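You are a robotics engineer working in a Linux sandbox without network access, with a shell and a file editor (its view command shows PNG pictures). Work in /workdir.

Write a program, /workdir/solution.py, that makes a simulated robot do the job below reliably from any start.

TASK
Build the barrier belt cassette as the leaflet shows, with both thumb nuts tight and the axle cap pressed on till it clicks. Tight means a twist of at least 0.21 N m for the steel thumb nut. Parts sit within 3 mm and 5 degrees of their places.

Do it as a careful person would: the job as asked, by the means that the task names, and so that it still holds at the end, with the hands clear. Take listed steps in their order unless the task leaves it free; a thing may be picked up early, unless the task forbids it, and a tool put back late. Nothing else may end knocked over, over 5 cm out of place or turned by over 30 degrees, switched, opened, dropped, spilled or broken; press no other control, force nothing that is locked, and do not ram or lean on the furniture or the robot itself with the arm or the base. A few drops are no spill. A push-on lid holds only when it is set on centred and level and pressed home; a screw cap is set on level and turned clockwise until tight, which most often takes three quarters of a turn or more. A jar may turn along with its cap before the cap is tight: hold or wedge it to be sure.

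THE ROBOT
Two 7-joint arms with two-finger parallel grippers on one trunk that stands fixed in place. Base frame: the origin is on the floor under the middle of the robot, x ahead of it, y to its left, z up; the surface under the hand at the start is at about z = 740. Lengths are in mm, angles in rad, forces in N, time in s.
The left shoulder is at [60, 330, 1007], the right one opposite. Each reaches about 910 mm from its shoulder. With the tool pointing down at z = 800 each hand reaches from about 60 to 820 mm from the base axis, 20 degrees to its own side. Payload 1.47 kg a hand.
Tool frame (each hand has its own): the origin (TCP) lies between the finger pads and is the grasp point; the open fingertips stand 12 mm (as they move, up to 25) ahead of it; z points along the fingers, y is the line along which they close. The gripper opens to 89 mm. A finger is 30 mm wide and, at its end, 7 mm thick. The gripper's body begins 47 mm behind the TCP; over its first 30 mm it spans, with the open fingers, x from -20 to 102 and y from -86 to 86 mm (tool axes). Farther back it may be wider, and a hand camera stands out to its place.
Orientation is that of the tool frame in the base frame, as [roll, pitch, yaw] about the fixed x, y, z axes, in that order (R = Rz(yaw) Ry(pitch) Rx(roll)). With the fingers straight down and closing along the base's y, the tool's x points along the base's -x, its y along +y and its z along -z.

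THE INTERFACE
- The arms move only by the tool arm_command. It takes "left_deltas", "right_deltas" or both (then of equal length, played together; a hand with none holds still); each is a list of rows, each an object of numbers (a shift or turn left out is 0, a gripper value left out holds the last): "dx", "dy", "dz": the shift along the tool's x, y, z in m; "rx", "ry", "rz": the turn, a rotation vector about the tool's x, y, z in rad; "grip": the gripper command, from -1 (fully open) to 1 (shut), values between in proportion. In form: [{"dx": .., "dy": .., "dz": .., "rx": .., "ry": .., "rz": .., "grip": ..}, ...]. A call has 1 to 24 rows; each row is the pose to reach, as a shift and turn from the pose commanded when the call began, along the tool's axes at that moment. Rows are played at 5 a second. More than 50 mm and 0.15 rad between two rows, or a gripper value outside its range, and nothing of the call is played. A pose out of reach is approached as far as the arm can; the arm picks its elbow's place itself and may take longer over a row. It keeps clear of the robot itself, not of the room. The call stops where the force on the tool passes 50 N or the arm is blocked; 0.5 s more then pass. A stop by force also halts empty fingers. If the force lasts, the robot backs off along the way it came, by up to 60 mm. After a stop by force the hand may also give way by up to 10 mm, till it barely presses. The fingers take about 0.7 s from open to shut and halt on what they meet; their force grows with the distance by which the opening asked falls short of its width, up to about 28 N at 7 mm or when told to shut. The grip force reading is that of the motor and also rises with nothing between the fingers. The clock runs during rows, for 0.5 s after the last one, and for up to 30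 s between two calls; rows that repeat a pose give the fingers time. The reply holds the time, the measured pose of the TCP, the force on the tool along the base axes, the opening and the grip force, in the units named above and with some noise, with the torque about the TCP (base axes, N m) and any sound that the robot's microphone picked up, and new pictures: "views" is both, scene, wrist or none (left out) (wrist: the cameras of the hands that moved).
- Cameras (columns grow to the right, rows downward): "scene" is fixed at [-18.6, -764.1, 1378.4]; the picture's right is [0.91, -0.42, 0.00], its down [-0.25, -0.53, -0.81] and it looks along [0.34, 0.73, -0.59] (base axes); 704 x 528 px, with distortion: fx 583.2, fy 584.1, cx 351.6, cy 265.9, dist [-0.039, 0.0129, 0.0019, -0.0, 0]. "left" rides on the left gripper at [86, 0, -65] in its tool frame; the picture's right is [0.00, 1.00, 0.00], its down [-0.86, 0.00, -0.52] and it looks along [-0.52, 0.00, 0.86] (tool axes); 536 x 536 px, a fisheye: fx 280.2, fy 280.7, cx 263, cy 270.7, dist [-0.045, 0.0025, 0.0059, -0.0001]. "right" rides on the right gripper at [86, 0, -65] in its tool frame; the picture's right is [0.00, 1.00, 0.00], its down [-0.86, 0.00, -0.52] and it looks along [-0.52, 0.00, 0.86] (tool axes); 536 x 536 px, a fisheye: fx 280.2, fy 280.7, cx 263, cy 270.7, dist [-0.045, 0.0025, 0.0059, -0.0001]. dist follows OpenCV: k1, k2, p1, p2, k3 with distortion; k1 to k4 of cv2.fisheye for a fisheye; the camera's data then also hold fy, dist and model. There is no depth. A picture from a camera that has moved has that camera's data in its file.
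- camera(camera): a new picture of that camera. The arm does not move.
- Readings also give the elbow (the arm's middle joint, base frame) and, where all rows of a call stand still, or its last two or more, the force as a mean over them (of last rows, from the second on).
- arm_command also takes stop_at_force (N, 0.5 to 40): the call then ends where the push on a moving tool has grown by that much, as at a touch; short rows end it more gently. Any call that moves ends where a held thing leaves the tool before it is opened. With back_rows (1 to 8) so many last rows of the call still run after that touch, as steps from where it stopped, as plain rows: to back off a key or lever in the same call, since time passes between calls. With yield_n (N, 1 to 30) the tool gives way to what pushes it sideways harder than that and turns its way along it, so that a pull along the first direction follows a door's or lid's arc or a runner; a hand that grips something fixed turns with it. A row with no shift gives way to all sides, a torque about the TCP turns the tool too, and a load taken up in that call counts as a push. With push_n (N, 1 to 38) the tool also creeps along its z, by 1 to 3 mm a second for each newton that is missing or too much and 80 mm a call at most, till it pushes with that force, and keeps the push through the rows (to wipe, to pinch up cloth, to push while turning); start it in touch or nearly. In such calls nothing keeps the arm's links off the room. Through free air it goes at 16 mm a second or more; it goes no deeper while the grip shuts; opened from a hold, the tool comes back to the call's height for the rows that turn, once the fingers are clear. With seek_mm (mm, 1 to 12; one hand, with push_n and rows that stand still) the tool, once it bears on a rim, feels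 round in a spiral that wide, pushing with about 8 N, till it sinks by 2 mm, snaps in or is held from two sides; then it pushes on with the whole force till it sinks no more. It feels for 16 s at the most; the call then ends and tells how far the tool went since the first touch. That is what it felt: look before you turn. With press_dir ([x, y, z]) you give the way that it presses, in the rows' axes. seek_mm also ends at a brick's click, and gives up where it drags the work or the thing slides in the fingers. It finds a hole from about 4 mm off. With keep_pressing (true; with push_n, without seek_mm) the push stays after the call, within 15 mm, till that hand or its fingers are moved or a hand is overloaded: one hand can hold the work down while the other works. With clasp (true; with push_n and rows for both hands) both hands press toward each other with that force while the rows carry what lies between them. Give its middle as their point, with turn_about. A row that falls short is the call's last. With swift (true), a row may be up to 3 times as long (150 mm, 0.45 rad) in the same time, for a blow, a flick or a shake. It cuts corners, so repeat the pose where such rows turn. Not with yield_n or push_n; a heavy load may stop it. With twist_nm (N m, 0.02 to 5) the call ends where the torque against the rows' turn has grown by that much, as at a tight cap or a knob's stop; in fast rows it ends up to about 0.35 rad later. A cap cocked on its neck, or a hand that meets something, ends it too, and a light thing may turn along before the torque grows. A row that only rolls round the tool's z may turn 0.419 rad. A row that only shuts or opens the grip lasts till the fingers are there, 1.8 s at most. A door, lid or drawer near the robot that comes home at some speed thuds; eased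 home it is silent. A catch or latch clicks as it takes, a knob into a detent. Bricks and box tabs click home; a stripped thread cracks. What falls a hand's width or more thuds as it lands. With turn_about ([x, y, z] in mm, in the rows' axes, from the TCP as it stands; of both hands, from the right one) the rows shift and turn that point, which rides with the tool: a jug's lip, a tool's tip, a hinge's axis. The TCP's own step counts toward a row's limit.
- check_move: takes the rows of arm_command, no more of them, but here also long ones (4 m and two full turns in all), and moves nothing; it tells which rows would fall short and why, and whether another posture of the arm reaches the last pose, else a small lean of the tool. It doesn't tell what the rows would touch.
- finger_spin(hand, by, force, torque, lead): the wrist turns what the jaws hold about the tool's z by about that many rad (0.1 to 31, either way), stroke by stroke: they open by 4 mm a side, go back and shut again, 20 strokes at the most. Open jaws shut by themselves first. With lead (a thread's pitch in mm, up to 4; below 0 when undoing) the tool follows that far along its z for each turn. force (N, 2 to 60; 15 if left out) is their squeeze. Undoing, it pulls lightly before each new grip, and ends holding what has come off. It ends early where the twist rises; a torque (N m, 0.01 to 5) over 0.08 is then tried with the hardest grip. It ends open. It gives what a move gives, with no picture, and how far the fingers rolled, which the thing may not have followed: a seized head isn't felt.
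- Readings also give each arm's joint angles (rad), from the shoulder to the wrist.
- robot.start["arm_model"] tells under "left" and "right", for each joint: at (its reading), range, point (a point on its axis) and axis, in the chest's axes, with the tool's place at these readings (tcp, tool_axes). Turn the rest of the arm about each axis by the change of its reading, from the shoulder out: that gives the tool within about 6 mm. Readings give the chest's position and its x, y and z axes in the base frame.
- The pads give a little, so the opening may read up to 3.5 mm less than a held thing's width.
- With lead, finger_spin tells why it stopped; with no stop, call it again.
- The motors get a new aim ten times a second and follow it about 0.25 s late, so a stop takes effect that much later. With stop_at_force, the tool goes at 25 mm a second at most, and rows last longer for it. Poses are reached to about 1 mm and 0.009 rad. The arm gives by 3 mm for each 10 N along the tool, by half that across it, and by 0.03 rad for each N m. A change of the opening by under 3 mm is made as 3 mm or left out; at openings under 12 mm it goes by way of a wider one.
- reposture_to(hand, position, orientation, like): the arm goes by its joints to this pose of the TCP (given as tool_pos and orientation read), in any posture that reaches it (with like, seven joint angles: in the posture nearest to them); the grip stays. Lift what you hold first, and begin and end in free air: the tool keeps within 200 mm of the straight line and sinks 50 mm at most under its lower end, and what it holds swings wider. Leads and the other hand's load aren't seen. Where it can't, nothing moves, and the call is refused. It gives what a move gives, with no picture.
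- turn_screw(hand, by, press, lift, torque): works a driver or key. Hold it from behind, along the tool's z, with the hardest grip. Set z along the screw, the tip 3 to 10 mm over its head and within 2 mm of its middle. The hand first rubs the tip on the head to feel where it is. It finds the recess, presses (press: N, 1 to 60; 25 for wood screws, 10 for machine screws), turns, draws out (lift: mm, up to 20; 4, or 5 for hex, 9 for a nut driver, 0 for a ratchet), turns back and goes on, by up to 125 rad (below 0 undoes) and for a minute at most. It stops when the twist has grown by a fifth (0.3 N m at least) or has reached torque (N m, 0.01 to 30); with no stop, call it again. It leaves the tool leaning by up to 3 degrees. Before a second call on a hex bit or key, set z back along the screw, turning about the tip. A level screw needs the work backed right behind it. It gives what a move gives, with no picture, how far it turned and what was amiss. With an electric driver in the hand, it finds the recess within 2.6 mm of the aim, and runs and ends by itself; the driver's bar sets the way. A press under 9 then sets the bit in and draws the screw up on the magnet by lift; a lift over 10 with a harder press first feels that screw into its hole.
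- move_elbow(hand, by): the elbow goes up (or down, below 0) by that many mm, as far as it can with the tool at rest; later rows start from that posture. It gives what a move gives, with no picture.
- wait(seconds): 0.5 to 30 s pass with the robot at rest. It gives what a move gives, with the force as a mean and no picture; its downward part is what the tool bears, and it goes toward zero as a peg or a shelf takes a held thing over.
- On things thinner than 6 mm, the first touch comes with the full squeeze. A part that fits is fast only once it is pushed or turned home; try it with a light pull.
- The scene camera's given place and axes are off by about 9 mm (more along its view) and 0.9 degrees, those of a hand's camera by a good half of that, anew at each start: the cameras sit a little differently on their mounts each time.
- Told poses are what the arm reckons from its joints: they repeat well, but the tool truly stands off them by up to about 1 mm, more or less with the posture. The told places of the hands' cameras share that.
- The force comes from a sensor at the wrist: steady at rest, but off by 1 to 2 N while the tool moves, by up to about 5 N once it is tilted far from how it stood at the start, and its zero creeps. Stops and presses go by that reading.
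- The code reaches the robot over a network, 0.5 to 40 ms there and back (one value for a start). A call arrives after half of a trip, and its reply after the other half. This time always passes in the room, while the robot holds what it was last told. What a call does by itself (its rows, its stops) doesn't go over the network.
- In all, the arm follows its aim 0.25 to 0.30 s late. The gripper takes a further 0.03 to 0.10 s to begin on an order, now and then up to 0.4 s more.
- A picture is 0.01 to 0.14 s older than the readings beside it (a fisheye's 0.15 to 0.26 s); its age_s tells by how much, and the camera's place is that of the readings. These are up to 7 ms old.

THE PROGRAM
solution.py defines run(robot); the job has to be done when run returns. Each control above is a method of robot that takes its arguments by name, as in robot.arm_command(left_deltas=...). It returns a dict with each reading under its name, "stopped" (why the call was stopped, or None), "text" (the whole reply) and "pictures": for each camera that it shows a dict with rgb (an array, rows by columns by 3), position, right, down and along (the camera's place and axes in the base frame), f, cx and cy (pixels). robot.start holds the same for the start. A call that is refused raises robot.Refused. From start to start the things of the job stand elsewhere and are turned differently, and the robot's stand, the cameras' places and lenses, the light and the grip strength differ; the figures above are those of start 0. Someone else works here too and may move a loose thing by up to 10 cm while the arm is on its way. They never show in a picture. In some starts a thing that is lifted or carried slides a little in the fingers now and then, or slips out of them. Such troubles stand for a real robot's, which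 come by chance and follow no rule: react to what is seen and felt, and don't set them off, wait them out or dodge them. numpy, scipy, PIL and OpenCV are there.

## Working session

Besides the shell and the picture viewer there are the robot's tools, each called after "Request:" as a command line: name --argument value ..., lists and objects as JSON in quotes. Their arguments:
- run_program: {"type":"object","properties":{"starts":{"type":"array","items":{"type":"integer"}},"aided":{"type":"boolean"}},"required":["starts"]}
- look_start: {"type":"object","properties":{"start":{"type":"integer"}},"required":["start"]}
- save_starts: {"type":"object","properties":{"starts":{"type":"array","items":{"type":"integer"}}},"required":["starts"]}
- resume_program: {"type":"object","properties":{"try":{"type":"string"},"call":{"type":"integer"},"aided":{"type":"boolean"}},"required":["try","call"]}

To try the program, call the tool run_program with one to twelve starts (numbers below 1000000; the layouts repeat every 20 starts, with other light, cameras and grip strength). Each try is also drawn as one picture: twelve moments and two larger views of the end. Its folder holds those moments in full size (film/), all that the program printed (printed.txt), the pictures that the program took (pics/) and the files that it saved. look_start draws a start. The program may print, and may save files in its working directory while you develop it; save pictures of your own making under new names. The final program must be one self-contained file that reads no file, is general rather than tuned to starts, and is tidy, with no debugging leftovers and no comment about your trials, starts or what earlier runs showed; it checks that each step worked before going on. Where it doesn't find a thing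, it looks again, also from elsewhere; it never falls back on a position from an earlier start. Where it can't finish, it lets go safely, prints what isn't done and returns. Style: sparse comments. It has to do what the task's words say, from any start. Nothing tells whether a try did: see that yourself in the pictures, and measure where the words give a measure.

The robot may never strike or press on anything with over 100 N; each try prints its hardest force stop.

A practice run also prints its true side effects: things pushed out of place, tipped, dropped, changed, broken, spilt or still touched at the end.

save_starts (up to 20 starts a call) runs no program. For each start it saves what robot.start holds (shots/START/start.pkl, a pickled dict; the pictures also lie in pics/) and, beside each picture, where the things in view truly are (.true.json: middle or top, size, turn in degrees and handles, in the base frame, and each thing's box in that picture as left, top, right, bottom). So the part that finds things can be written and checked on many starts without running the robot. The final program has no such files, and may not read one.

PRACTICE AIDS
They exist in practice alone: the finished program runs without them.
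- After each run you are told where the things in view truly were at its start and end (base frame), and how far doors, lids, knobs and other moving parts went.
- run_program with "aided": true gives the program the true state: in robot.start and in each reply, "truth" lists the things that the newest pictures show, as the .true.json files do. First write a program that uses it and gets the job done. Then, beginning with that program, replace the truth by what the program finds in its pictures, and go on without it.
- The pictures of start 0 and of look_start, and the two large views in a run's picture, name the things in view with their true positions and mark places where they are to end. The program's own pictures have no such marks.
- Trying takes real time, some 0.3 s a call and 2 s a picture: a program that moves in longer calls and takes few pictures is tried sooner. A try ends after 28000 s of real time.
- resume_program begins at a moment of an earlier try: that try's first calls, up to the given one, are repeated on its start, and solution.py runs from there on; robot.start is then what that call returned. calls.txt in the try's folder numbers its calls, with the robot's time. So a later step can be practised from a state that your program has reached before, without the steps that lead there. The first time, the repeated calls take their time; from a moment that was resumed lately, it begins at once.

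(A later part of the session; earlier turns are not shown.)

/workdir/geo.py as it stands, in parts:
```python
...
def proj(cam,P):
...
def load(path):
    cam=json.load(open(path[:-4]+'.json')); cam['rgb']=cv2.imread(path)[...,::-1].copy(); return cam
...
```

```bash
cd /workdir; cat runs/003_start10/printed.txt | head -60; cat > sheet.py <<'EOF'
import sys,glob,cv2,numpy as np,os
def sheet(fs,out,cols=4,scale=1):
    ims=[]
    for f in fs:
        im=cv2.imread(f); im=cv2.resize(im,(int(536*scale),int(536*scale)),interpolation=cv2.INTER_CUBIC if scale>1 else cv2.INTER_AREA)
        cv2.putText(im,os.path.basename(f)[:-4],(5,20),0,.6,(0,0,255),2); ims.append(im)
    while len(ims)%cols: ims.append(ims[0]*0)
    cv2.imwrite(out,np.vstack([np.hstack(ims[i:i+cols]) for i in range(0,len(ims),cols)]))
if __name__=='__main__':
    d=glob.glob(f'runs/{int(sys.argv[1]):03d}_*')[0]
    fs=[f for f in sorted(glob.glob(d+'/pics/*.png')) if int(sys.argv[2])<=int(os.path.basename(f).split('_')[0])<=int(sys.argv[3])]
    sheet(fs,'v/sheet.png',int(sys.argv[4]) if len(sys.argv)>4 else 4,float(sys.argv[5]) if len(sys.argv)>5 else 1)
EOF
ls runs/003_start10/pics | grep png | tr '\n' ' '; python3 sheet.py 3 1 28
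```

```text
3.4 left [ 300.  560. 1100.] [325.5, 459.5, 1079.3] stopped in row 8 (left hand): the arm was blocked (forearm on something outside); the commanded pose is now the measured one
5.1 right [434.   0. 985.] [432.7, 1.5, 984.8] None
[-0.019, 0.119, 0.784, 1.888, -0.091, 1.171, -2.347] 88.8 [-3.141, 0.0, -3.141]
6.5 right [414.   0. 900.] [412.9, 1.0, 900.3] None
[0.007, 0.169, 0.773, 2.093, -0.147, 0.932, -2.281] 88.8 [-3.141, 0.0, -3.141]
7.8 right [344.   0. 900.] [343.7, 0.5, 900.3] None
[0.026, -0.042, 0.829, 2.278, 0.04, 0.894, -2.311] 88.8 [-3.141, 0.0, -3.141]
10.0 right [406.4 -18.4 900. ] [405.3, -17.4, 900.6] None
[-0.002, 0.089, 0.75, 2.162, -0.075, 0.915, -1.564] 88.8 [3.141, -0.002, 2.356]
11.3 right [356.9  31.1 900. ] [355.7, 32.0, 900.5] None
[0.091, 0.101, 0.81, 2.157, -0.093, 0.916, -1.401] 88.8 [3.141, 0.0, 2.356]
13.5 right [388. -86. 900.] [387.6, -85.0, 900.3] None
[-0.037, -0.148, 0.665, 2.374, 0.122, 0.883, -1.026] 88.8 [3.14, -0.005, 1.572]
15.0 right [388.  44. 900.] [387.1, 45.3, 900.1] None
[0.07, 0.237, 0.827, 2.039, -0.211, 0.951, -0.565] 88.8 [-3.141, -0.004, 1.572]
17.2 right [369.6 -18.4 900. ] [369.0, -17.1, 900.5] None
[0.026, -0.024, 0.759, 2.264, 0.028, 0.894, -0.017] 88.8 [-3.136, -0.002, 0.787]
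18.5 right [419.1  31.1 900. ] [418.1, 32.4, 899.9] None
[0.101, 0.264, 0.738, 1.991, -0.216, 0.962, 0.159] 88.8 [3.141, -0.004, 0.787]
20.7 right [302.  -0. 900.] [301.5, 0.3, 900.0] None
[0.152, -0.162, 0.773, 2.372, 0.145, 0.887, 0.822] 88.8 [-3.138, -0.003, 0.005]
22.4 right [432.   0. 900.] [431.6, 0.8, 900.2] None
[0.077, 0.206, 0.682, 2.044, -0.161, 0.939, 0.838] 88.8 [-3.138, -0.003, 0.005]
24.6 right [369.6  18.4 900. ] [368.4, 19.9, 900.5] None
[0.195, 0.086, 0.665, 2.162, -0.068, 0.911, 1.682] 88.8 [-3.14, -0.002, -0.784]
25.9 right [419.1 -31.1 900. ] [418.3, -30.3, 900.2] None
[0.113, 0.084, 0.592, 2.161, -0.059, 0.911, 1.525] 88.8 [-3.14, -0.002, -0.784]
28.1 right [388.  86. 900.] [387.3, 87.3, 900.2] None
[0.351, 0.321, 0.613, 1.895, -0.218, 0.995, 2.628] 88.8 [3.14, -0.004, -1.571]
29.6 right [388. -44. 900.] [387.5, -43.3, 900.6] None
[0.157, -0.035, 0.56, 2.278, 0.023, 0.895, 2.271] 88.8 [-3.141, -0.002, -1.569]
33.0 right [302.  -0. 935.] [301.2, 0.8, 935.1] None
[0.37, -0.192, 0.548, 2.313, 0.119, 0.995, 0.843] 88.8 [-3.14, -0.002, 0.004]
36.3 right [388. -86. 935.] [387.5, -84.7, 935.2] None
[0.4, -0.168, 0.234, 2.313, 0.047, 0.993, -0.965] 88.8 [3.142, 0.0, 1.571]
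39.7 right [474.   0. 935.] [472.8, 1.1, 935.6] None
[0.414, 0.234, 0.286, 1.852, -0.072, 1.068, -2.416] 88.8 [-3.142, -0.002, -3.14]
41.4 right [ 474. -150.  935.] [473.5, -148.8, 935.7] None
[0.234, -0.024, 0.178, 2.162, 0.007, 1.005, -2.735] 66.8 [-3.142, -0.002, -3.14]
42.8 right [ 474. -150.  935.] [473.5, -148.7, 935.7] None
[0.234, -0.024, 0.178, 2.162, 0.007, 1.005, -2.735] 44.8 [-3.142, -0.002, -3.14]
44.1 right [ 474. -150.  935.] [473.5, -148.7, 935.7] None
[0.234, -0.024, 0.178, 2.162, 0.007, 1.005, -2.735] 26.8 [-3.142, -0.002, -3.14]
45.5 right [ 474. -150.  935.] [473.5, -148.7, 935.7] None
[0.234, -0.024, 0.178, 2.162, 0.007, 1.005, -2.735] 12.8 [-3.142, -0.002, -3.14]
46.9 right [ 474. -150.  935.] [473.5, -148.7, 935.7] None
[0.234, -0.024, 0.178, 2.162, 0.007, 1.005, -2.735] 0.0 [-3.142, -0.002, -3.14]
48.6 right [ 474. -150.  935.] [473.5, -148.7, 935.7] None
[0.234, -0.024, 0.178, 2.162, 0.007, 1.005, -2.735] 88.8 [-3.142, -0.002, -3.14]
50.4 right [519.   3. 900.] [518.0, 4.6, 900.3] None
[0.398, 0.398, 0.269, 1.73, -0.119, 1.031, -2.435] 88.8 [-3.142, -0.002, -3.14]
51.7 right [569.   3. 900.] [568.2, 4.6, 900.6] None
[0.386, 0.539, 0.251, 1.515, -0.141, 1.108, -2.475] 88.8 [-3.142, -0.002, -3.14]
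53.5 right [ 539. -148.  900.] [538.1, -146.4, 899.9] None
[0.15, 0.216, 0.229, 1.979, -0.058, 0.955, -2.735] 88.8 [-3.142, -0.002, 3.141]
54.8 right [ 539. -148.  835.] [538.8, -146.4, 835.2] None
[0.155, 0.321, 0.222, 2.042, -0.096, 0.791, -2.709] 88.8 [-3.142, -0.002, -3.14]
57.4 right [ 531.  -161.9  835. ] [530.8, -160.8, 835.6] None
[0.302, 0.274, 0.042, 2.1, -0.01, 0.764, -1.745] 88.8 [3.138, -0.003, 2.096]
58.9 right [509.  -98.2 900. ] [508.5, -97.2, 900.7] None
000_left.png 000_right.png 000_scene.png 004_right.png 006_right.png 008_right.png 010_right.png 013_right.png 015_right.png 017_right.png 020_right.png 022_right.png 024_right.png 027_right.png 029_right.png 031_right.png 034_right.png 036_right.png 038_right.png 041_right.png 043_right.png 046_right.png 048_right.png 050_right.png 052_right.png 055_right.png 057_right.png 059_right.png 061_right.png 064_right.png 066_right.png 068_right.png 071_right.png 073_right.png 075_right.png 078_right.png 080_right.png 082_right.png 085_right.png 087_right.png 089_right.png 091_right.png 094_right.png 096_right.png 098_right.png 100_right.png 
```

View /workdir/v/sheet.png

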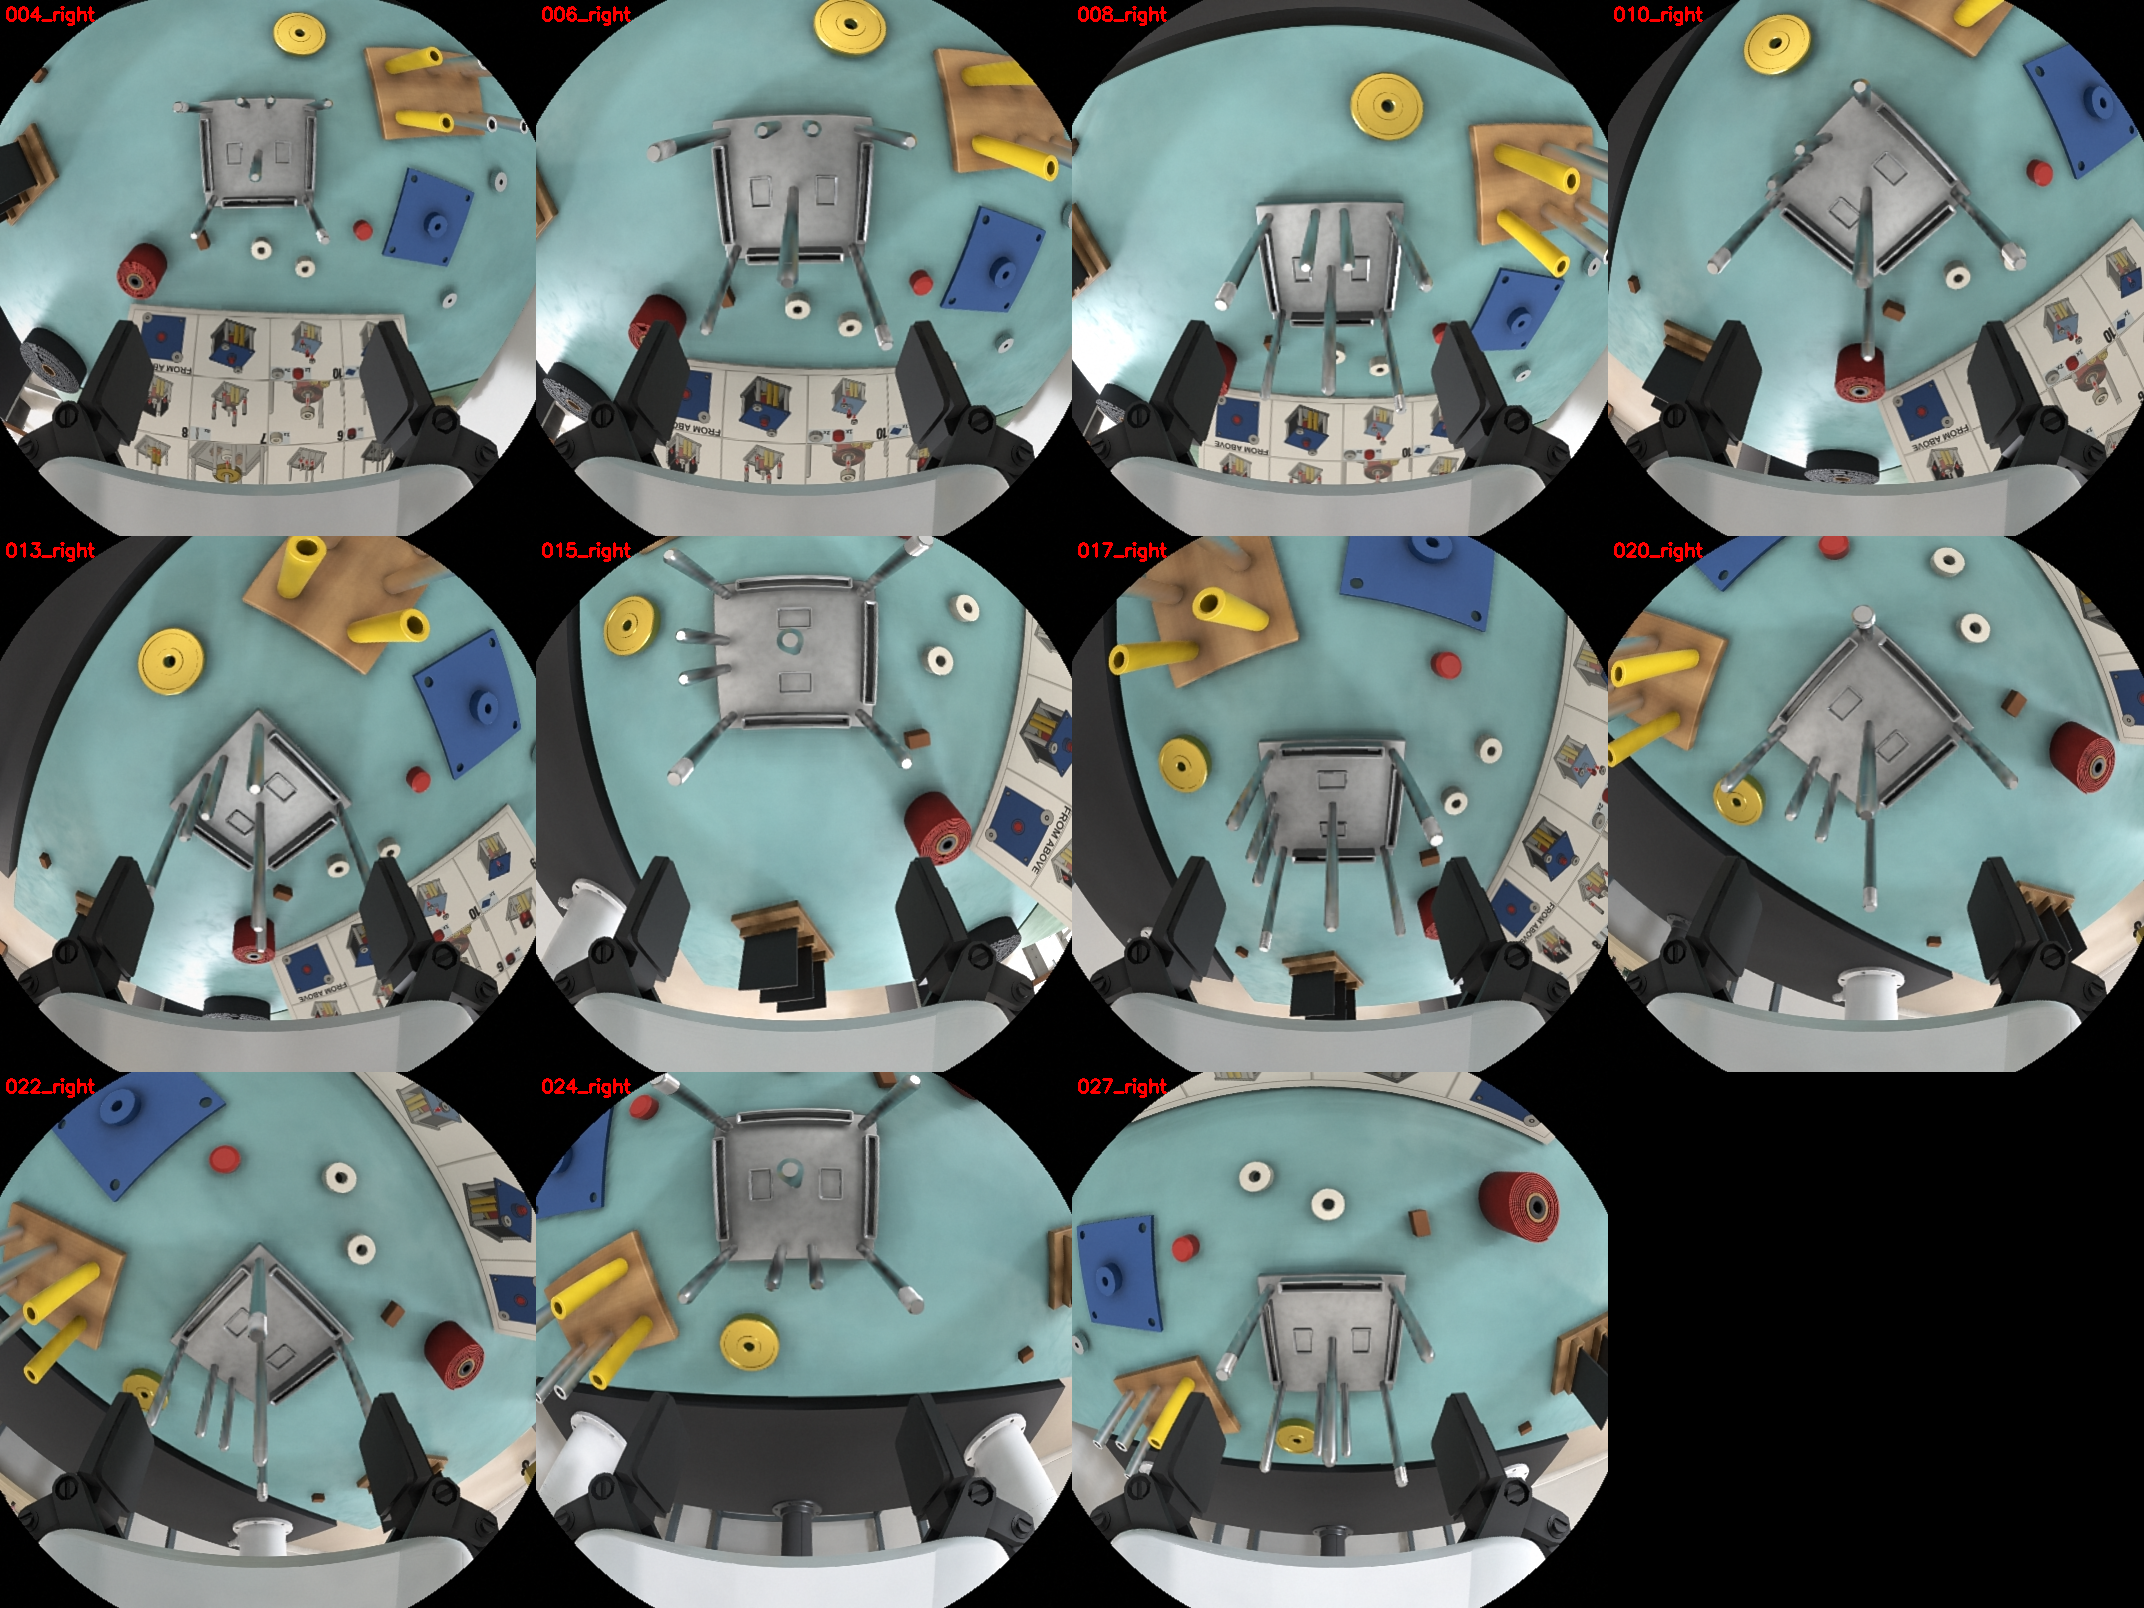

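```bash
cd /workdir; cat > crop.py <<'EOF'
import sys,glob,cv2,numpy as np
def crop(run,name,x0,y0,x1,y1,s):
    d=glob.glob(f'runs/{int(run):03d}_*')[0]
    im=cv2.imread(f'{d}/pics/{name}.png')[y0:y1,x0:x1]
    return cv2.resize(im,None,fx=s,fy=s,interpolation=cv2.INTER_CUBIC)
if __name__=='__main__':
    a=sys.argv
    cv2.imwrite('v/crop.png',np.hstack([crop(a[1],n,*map(int,a[3:7]),float(a[7])) for n in a[2].split(',')]))
EOF
python3 crop.py 3 006_right 100 90 400 370 5; cp v/crop.png v/c1.png; python3 crop.py 3 008_right 130 180 380 420 6; cp v/crop.png v/c2.png
```

```text
(no output)
```

View /workdir/v/c1.png

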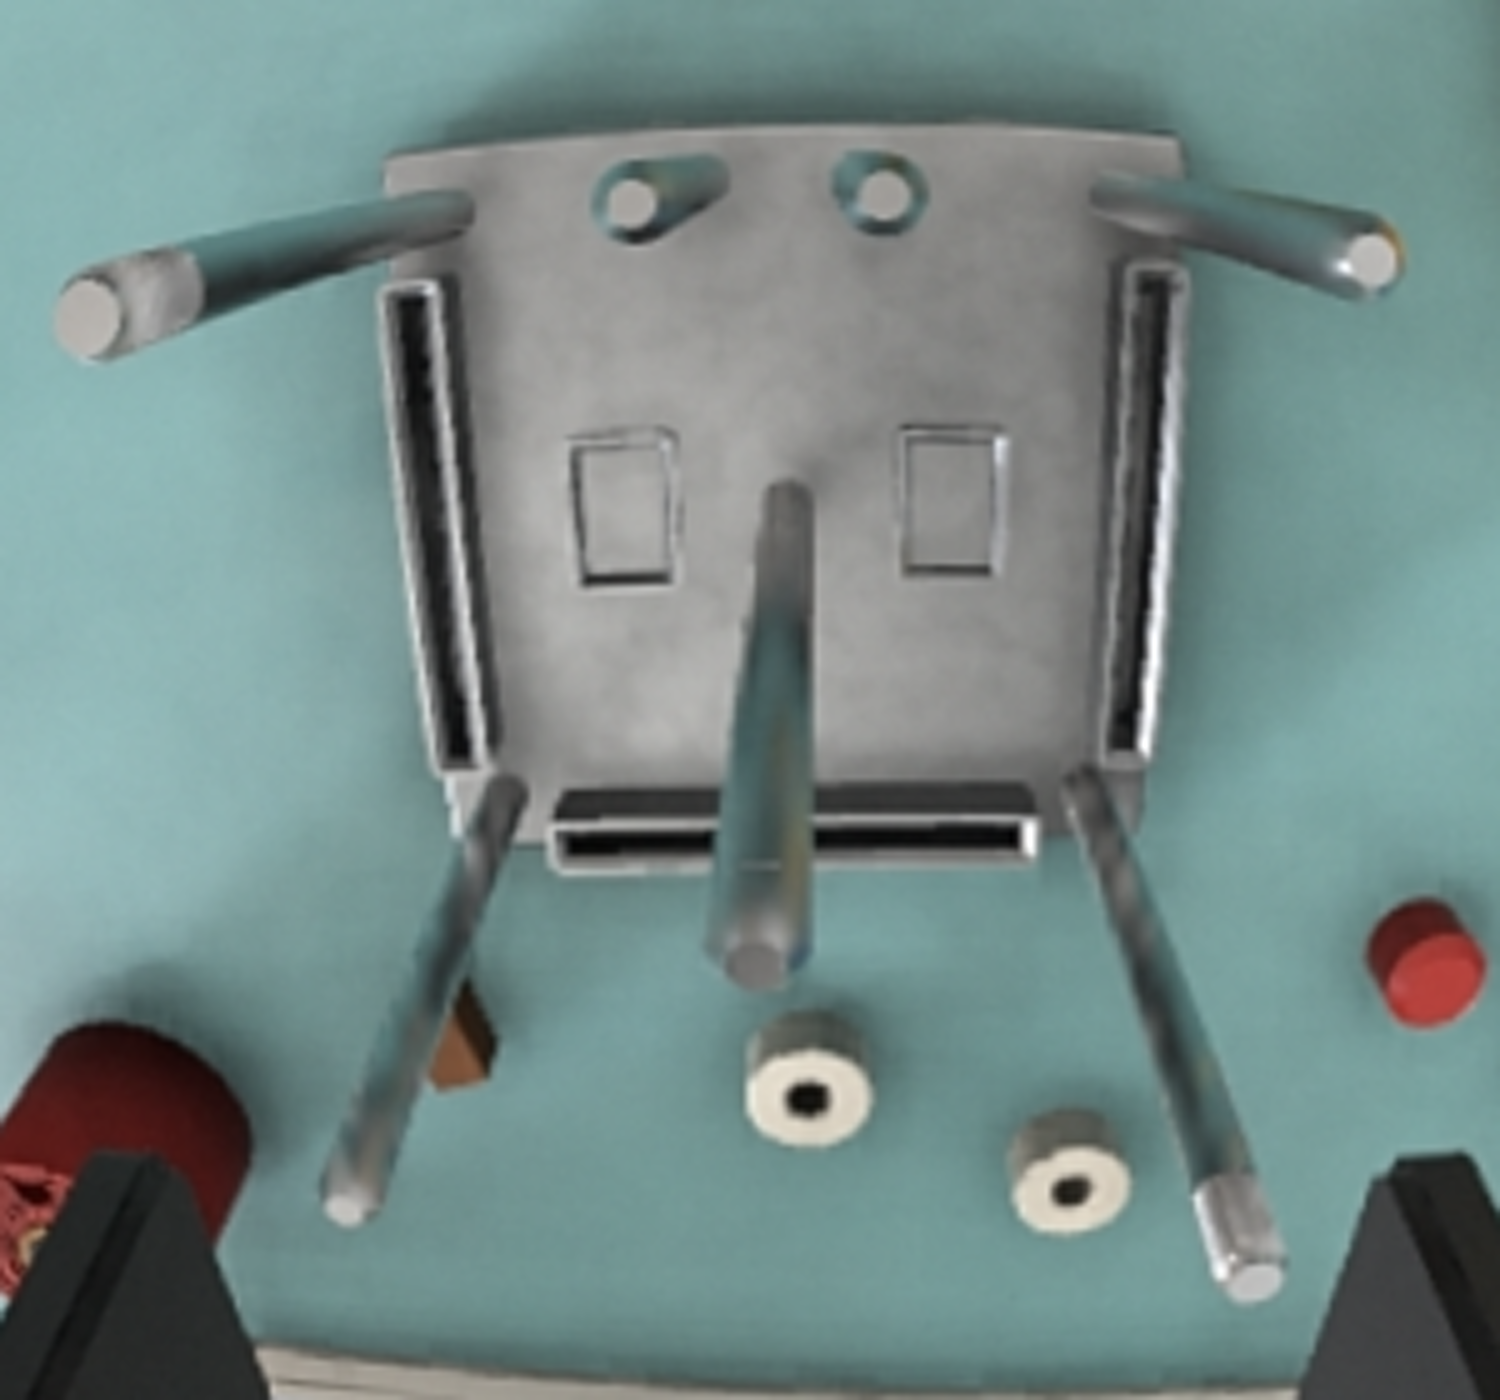

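View /workdir/v/c2.png

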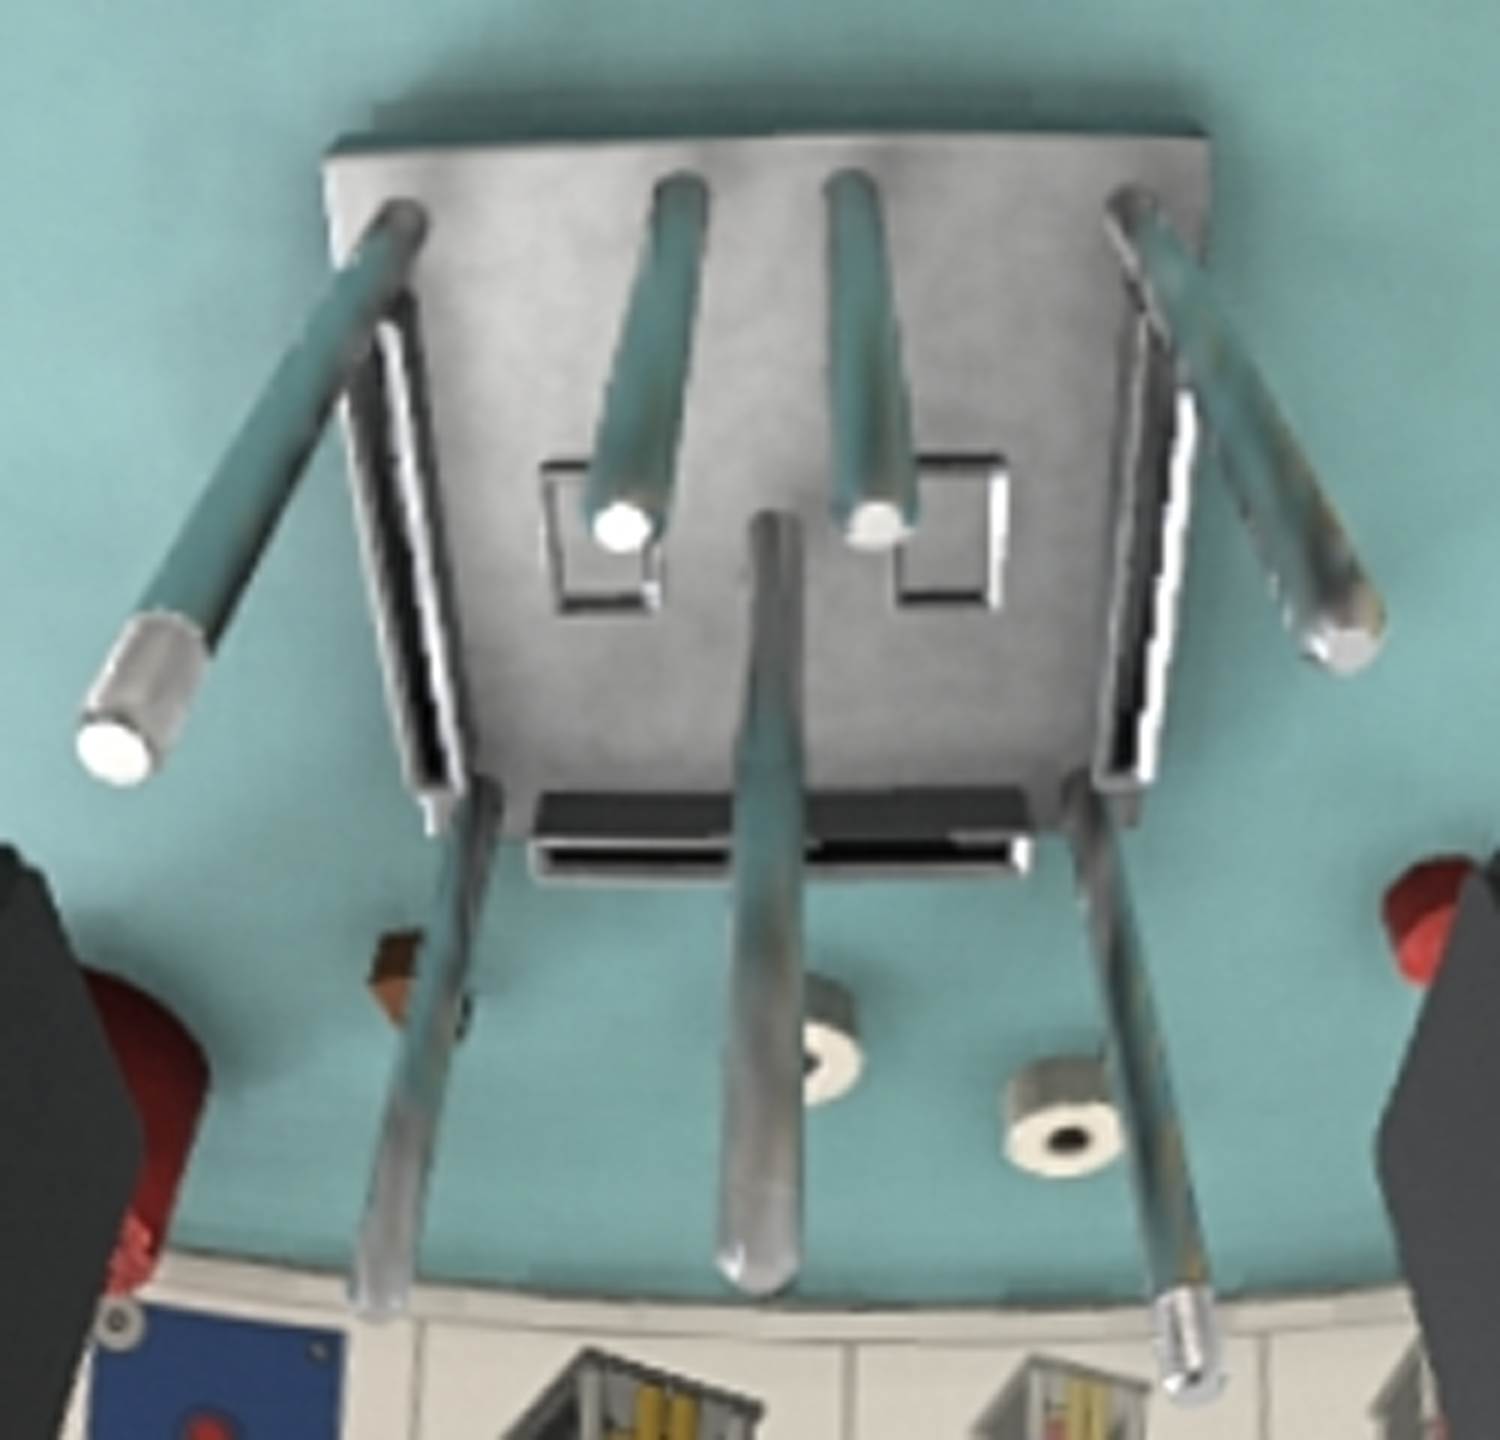

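```bash
cd /workdir; python3 sheet.py 3 48 87 
```

```text
(no output)
```

View /workdir/v/sheet.png

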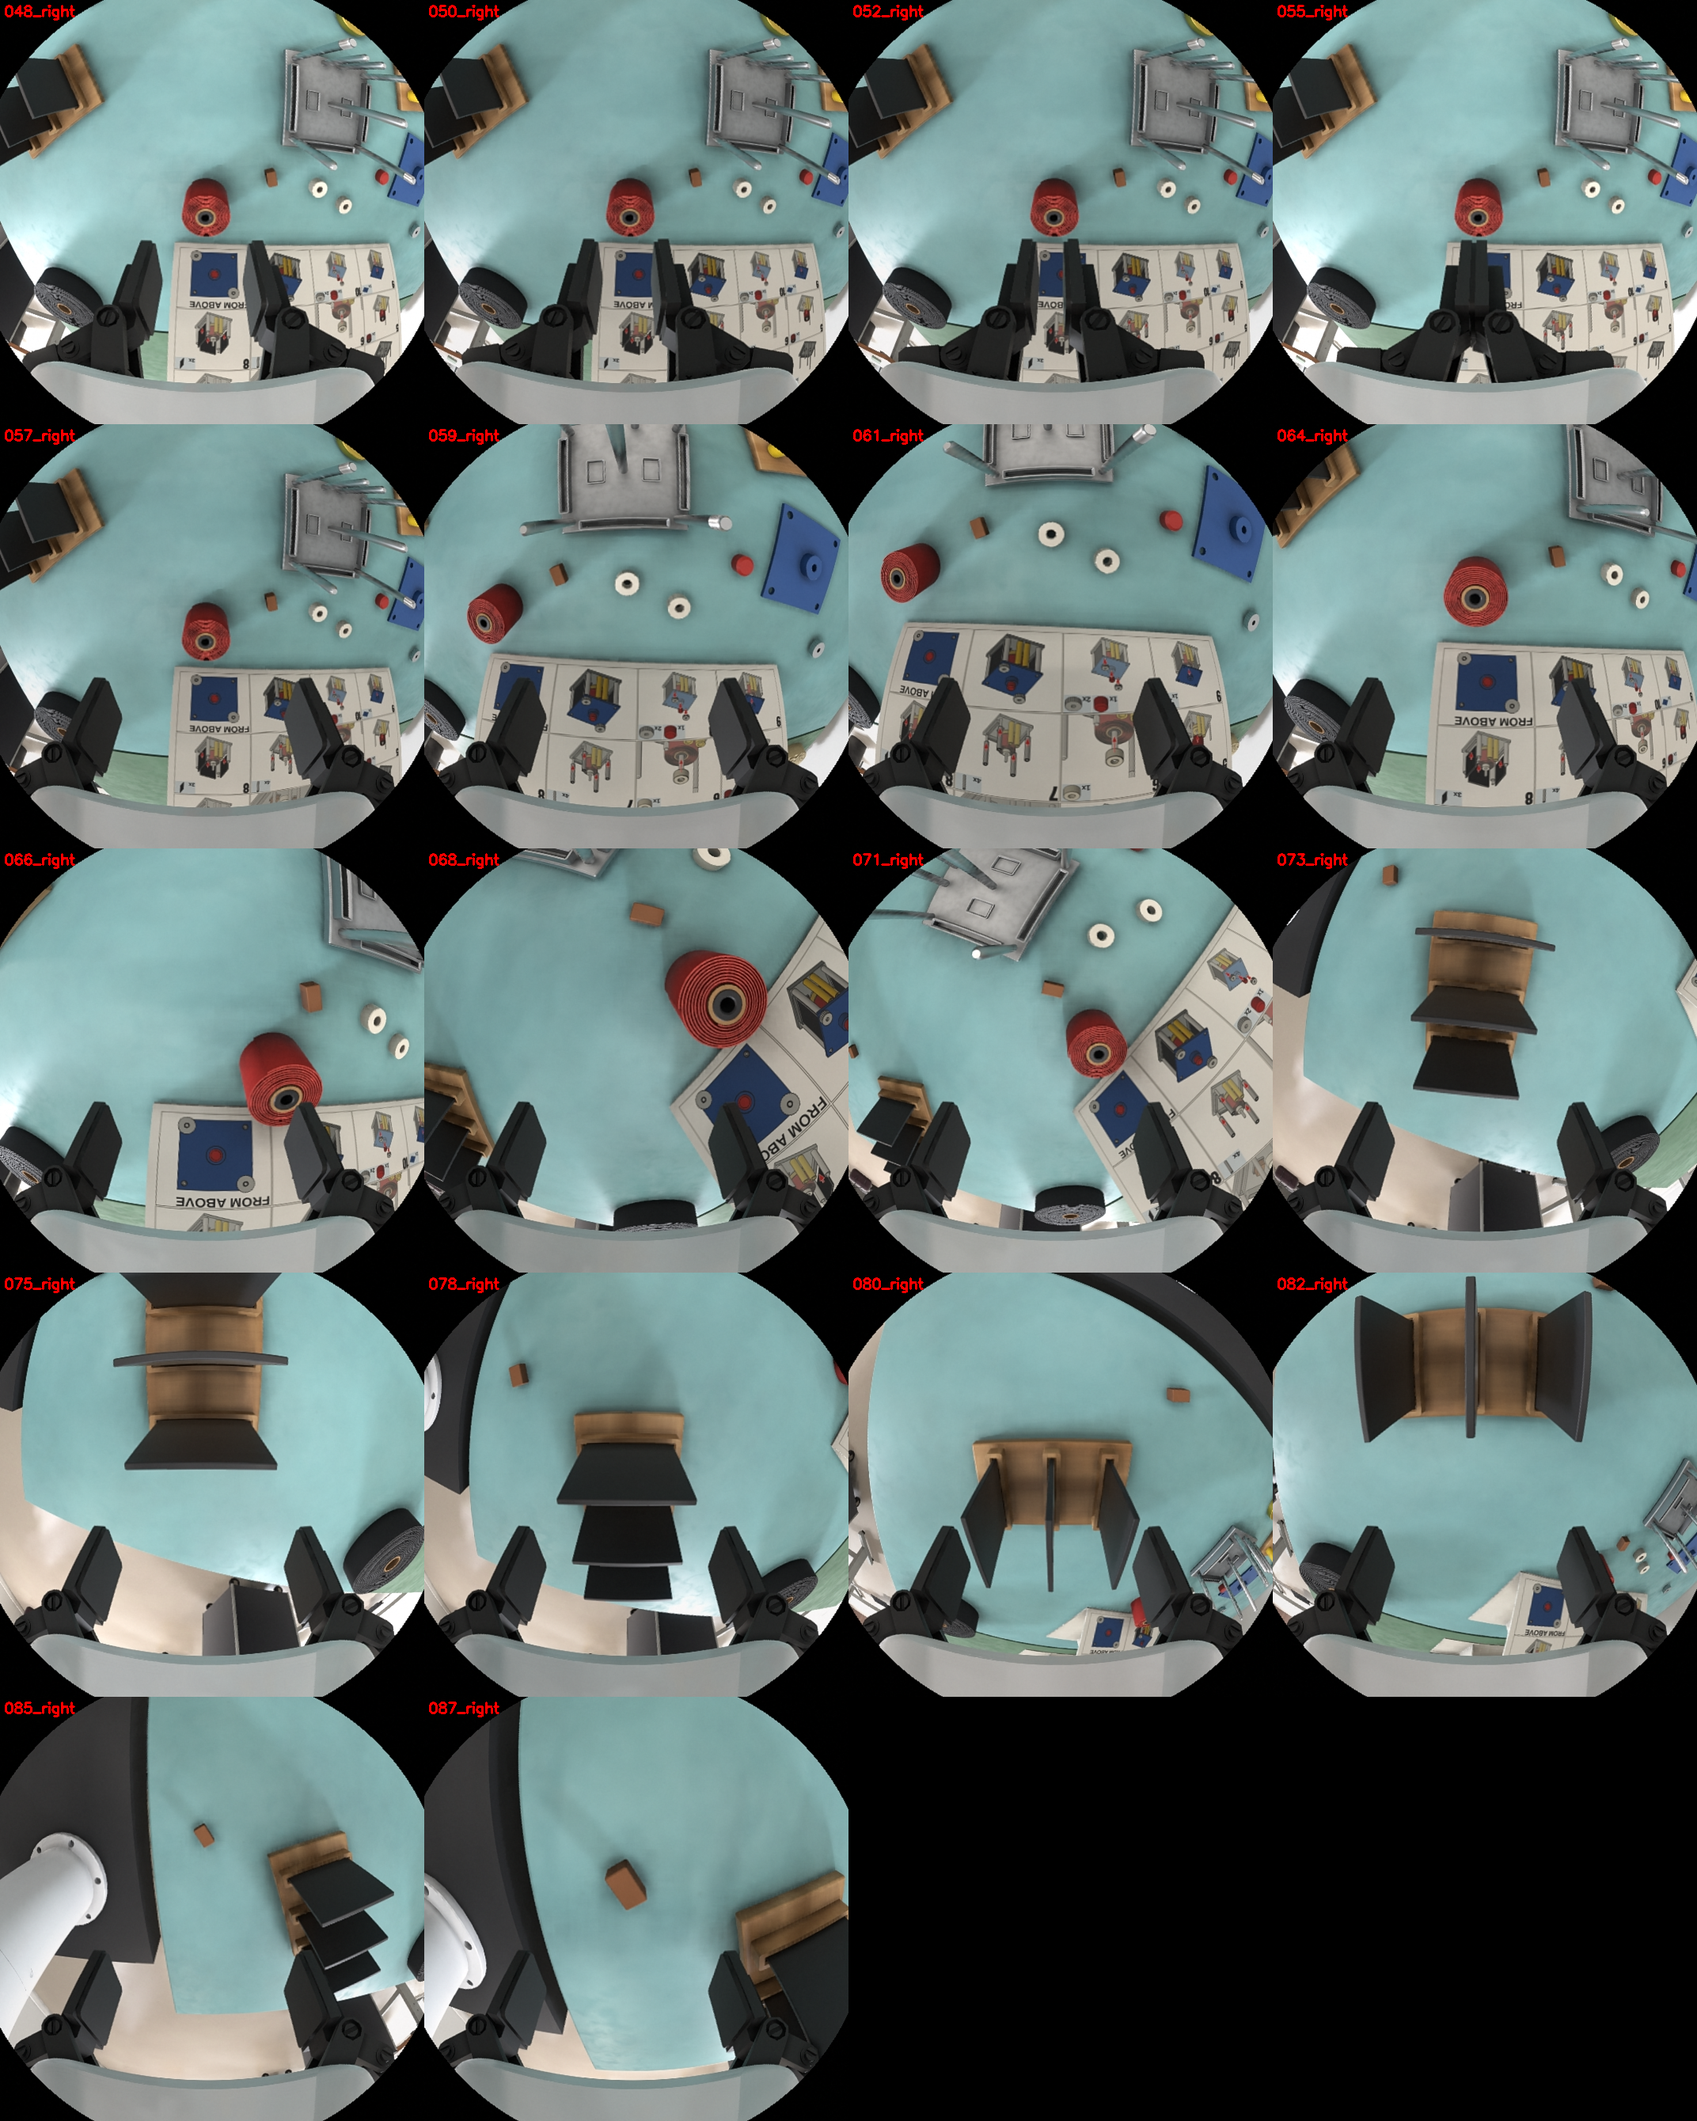

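```bash
cd /workdir; cat > fitlab.py <<'EOF'
import numpy as np, cv2, json, glob, os
from scipy.spatial.transform import Rotation as Rot
from scipy.optimize import least_squares
from scipy.ndimage import map_coordinates
from geo import proj, load, rays, onz, tri, save, plane
def corr(cam,he):
    c=dict(cam);R=np.array([cam['right'],cam['down'],cam['along']]).T
    u,_,vt=np.linalg.svd(R);R=u@vt
    c['position']=np.array(cam['position'])+R@he[:3]
    R=R@Rot.from_rotvec(he[3:6]).as_matrix()
    c['right'],c['down'],c['along']=R.T
    if len(he)>6:
        c['f']=cam['f']*(1+he[6]);c['fy']=cam['fy']*(1+he[6]);c['cx']=cam['cx']+he[7];c['cy']=cam['cy']+he[8]
    return c
def circle(x,y,z,r,n=24):
    a=np.arange(n)*2*np.pi/n
    return np.c_[x+r*np.cos(a),y+r*np.sin(a),np.full(n,z)],np.c_[-np.sin(a),np.cos(a),0*a]
def seg(a,b,n=10):
    a=np.array(a,float);b=np.array(b,float);t=(np.arange(n)+1)/(n+1)
    return a+t[:,None]*(b-a),np.tile((b-a)/np.linalg.norm(b-a),(n,1))
def rect(x,y,z,w,h,nx=10,ny=10):
    c=[(x-w/2,y-h/2,z),(x+w/2,y-h/2,z),(x+w/2,y+h/2,z),(x-w/2,y+h/2,z)]
    return cat([seg(c[i],c[(i+1)%4],(nx,ny)[i%2]) for i in range(4)])
def sides(x,y,r,z0,z1,eye,n=10):
    d=np.array([eye[0]-x,eye[1]-y]);D=max(np.hypot(*d),r*1.01);a=np.arctan2(d[1],d[0]);b=np.arccos(r/D)
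    return cat([seg((x+r*np.cos(t),y+r*np.sin(t),z0),(x+r*np.cos(t),y+r*np.sin(t),z1),n) for t in (a-b,a+b)])
def cat(l): return np.vstack([a for a,b in l]),np.vstack([b for a,b in l])
def Rz(a): return Rot.from_euler('z',a).as_matrix()
def hidden(P,eye,cyls=(),boxes=()):
    h=np.zeros(len(P),bool);D=eye-P;L=np.linalg.norm(D,axis=1);D=D/L[:,None]
    for x,y,r,z0,z1 in cyls:
        o=P[:,:2]-[x,y];a=(D[:,:2]**2).sum(1)+1e-12;b=(o*D[:,:2]).sum(1);c=(o*o).sum(1)-r*r;q=b*b-a*c
        s=np.sqrt(np.maximum(q,0));t0=(-b-s)/a;t1=(-b+s)/a
        u0=(z0-P[:,2])/D[:,2];u1=(z1-P[:,2])/D[:,2]
        lo=np.maximum(np.maximum(t0,np.minimum(u0,u1)),0.3);hi=np.minimum(np.minimum(t1,np.maximum(u0,u1)),L)
        h|=(q>0)&(hi>lo)
    for lo,hi in boxes:
        a=(np.array(lo)-P)/(D+1e-12);b=(np.array(hi)-P)/(D+1e-12)
        h|=np.minimum(np.maximum(a,b).min(1),L)>np.maximum(np.minimum(a,b).max(1),0.3)
    return h
def search(cam,P,T,w,chan=None):
    uv=proj(cam,P);t=proj(cam,P+0.1*T)-uv;t/=np.linalg.norm(t,axis=1,keepdims=True)+1e-9;n=np.c_[-t[:,1],t[:,0]]
    s=np.arange(-w-1,w+1.01,0.25)
    img=cam.setdefault('flt',cv2.GaussianBlur(cam['rgb'].astype(np.float32),(0,0),0.5))
    pr=0
    for k in (-1,0,1):
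        q=(uv[:,None]+s[None,:,None]*n[:,None]+k*t[:,None]).astype(np.float32)
        pr=pr+np.stack([map_coordinates(img[...,c],[q[...,1],q[...,0]],order=1) for c in range(3)],-1)/3
    g=np.linalg.norm(pr[:,4:]-pr[:,:-4],axis=2);ss=s[2:-2]
    pk=(g[:,1:-1]>=g[:,:-2])&(g[:,1:-1]>g[:,2:])
    sc=pk*g[:,1:-1]*np.exp(-0.5*(ss[1:-1]/w)**2);i=sc.argmax(1)+1;r=np.arange(len(P))
    a,b,c=g[r,i-1],g[r,i],g[r,i+1];off=ss[i]+0.25*0.5*(a-c)/np.minimum(a-2*b+c,-1e-6)
    ok=(sc.max(1)>8)&(np.hypot(uv[:,0]-268,uv[:,1]-268)<285)&(uv.min(1)>4)&(uv.max(1)<531)&(uv[:,1]<440)
    ok&=~((uv[:,1]>312)&((uv[:,0]<165)|(uv[:,0]>352)))
    return uv+off[:,None]*n,n,ok
def fit(model,x0,views,free,ws=(6,3,2,1.5),verbose=True,prior=None):
    x=dict(x0)
    def unpack(v):
        y=dict(x);y.update(zip(free,v));return y
    def he(y): return np.array([y[f'h{i}'] for i in range(9 if 'h6' in y else 6)])
    for w in ws:
        obs=[]
        for v in views:
            c=corr(v,he(x));P,T,vis=model(x,c,True);tg,n,ok=search(c,P,T,w);v['flt']=c['flt'];obs.append((tg,n,ok&vis))
        def res(p,split=False):
            y=unpack(p);out=[]
            for v,(tg,n,ok) in zip(views,obs):
                c=corr(v,he(y));P=model(y,c,False)[0];out.append(((proj(c,P[ok])-tg[ok])*n[ok]).sum(1))
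            return out if split else np.concatenate(out)
        r=least_squares(res,[x[k] for k in free],loss='cauchy',f_scale=max(w/6,.3),x_scale='jac',max_nfev=15)
        x=unpack(r.x);e=res(r.x)
        if verbose: print(w,len(e),'med',np.median(abs(e)).round(3))
    if verbose: print({k:round(float(x[k]),4 if k[0]=='h' and k[1] in '3456' else 2) for k in free})
    return x
def overlay(model,x,v,box=None,s=5):
    c=corr(v,np.array([x[f'h{i}'] for i in range(9 if 'h6' in x else 6)]));P,T,vis=model(x,c,True);uv=proj(c,P[vis])
    if box is None: box=np.r_[np.maximum(uv.min(0)-10,0),np.minimum(uv.max(0)+10,535)].astype(int)
    im=cv2.resize(v['rgb'][box[1]:box[3],box[0]:box[2]],None,fx=s,fy=s,interpolation=cv2.INTER_CUBIC)
    for p in uv: cv2.circle(im,tuple((((p-box[:2]+.5)*s-.5)*16).astype(int)),20,(255,0,0),-1,cv2.LINE_AA,4)
    return im
def views_of(run,lo,hi,cam='right'):
    d=glob.glob(f'runs/{run:03d}_*')[0]
    return [dict(load(f),name=os.path.basename(f)) for f in sorted(glob.glob(f'{d}/pics/*_{cam}.png')) if lo<=int(os.path.basename(f).split('_')[0])<=hi]
EOF
cat > m1.py <<'EOF'
from fitlab import *
V=views_of(3,4,43)+views_of(3,59,61)
for v in V[:3]: print(proj(v,[[503,3,754],[528,57,754],[251,42,754]]))
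def model(x,c,vis):
    l=[]
    for k in 'ab': l+=[circle(x[k+'x'],x[k+'y'],x['bz'],x['br']),circle(x[k+'x'],x[k+'y'],x['bz'],x['bi'],12)]
    l+=[circle(x['dx'],x['dy'],x['dz'],x['dr'],40),circle(x['dx'],x['dy'],x['dz'],x['di'],12)]
    P,T=cat(l)
    if not vis: return P,T,None
    cy=[(388+a,b,7,740,860) for a in (-50,50) for b in (-50,50)]+[(388,0,7,740,880),(338,12,7,740,840),(338,-12,7,740,840)]
    return P,T,~hidden(P,c['position'],cy)
x=dict(ax=503,ay=3,bx=528,by=57,dx=251,dy=42,bz=754,dz=754,br=11.8,bi=4.5,dr=27,di=4.5,**{f'h{i}':0. for i in range(6)})
H=[f'h{i}' for i in range(6)]
x=fit(model,x,V,H,(12,8,5))
x=fit(model,x,V,list(x),(4,2,1.5))
json.dump(x,open('he3.json','w'))
x.update(h6=0,h7=0,h8=0)
x=fit(model,x,V,list(x),(1.5,))
EOF
time python3 m1.py
```

```text
[[264.12846368 254.74107467]
 [307.25728423 272.68609166]
 [303.30470921  38.92237669]]
[[264.6803495  313.56781999]
 [316.00775146 331.19735805]
 [319.32322495  32.34883829]]
[[264.95650089 359.1155095 ]
 [309.15281542 371.27567381]
 [319.84770687 114.07115171]]
12 1915 med 1.998
8 1941 med 0.495
5 1933 med 0.393
{'h0': 4.8, 'h1': 3.7, 'h2': 5.48, 'h3': -0.0043, 'h4': -0.005, 'h5': 0.0009}
4 1932 med 0.235
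2 2027 med 0.232
1.5 2022 med 0.231
{'ax': 502.58, 'ay': 2.87, 'bx': 527.8, 'by': 56.72, 'dx': 251.93, 'dy': 41.62, 'bz': 786.23, 'dz': 785.58, 'br': 11.86, 'bi': 4.39, 'dr': 26.5, 'di': 4.57, 'h0': 4.13, 'h1': 19.89, 'h2': -21.09, 'h3': -0.0044, 'h4': -0.0028, 'h5': 0.0025}
1.5 2022 med 0.227
{'ax': 502.63, 'ay': 2.86, 'bx': 527.82, 'by': 56.73, 'dx': 251.86, 'dy': 41.61, 'bz': 792.6, 'dz': 791.85, 'br': 11.86, 'bi': 4.39, 'dr': 26.51, 'di': 4.57, 'h0': 4.1, 'h1': 23.34, 'h2': -27.65, 'h3': -0.0049, 'h4': -0.0012, 'h5': 0.0027, 'h6': 0.0038, 'h7': 0.39, 'h8': 0.29}
real	0m5.554s
user	0m9.215s
sys	0m0.196s
```

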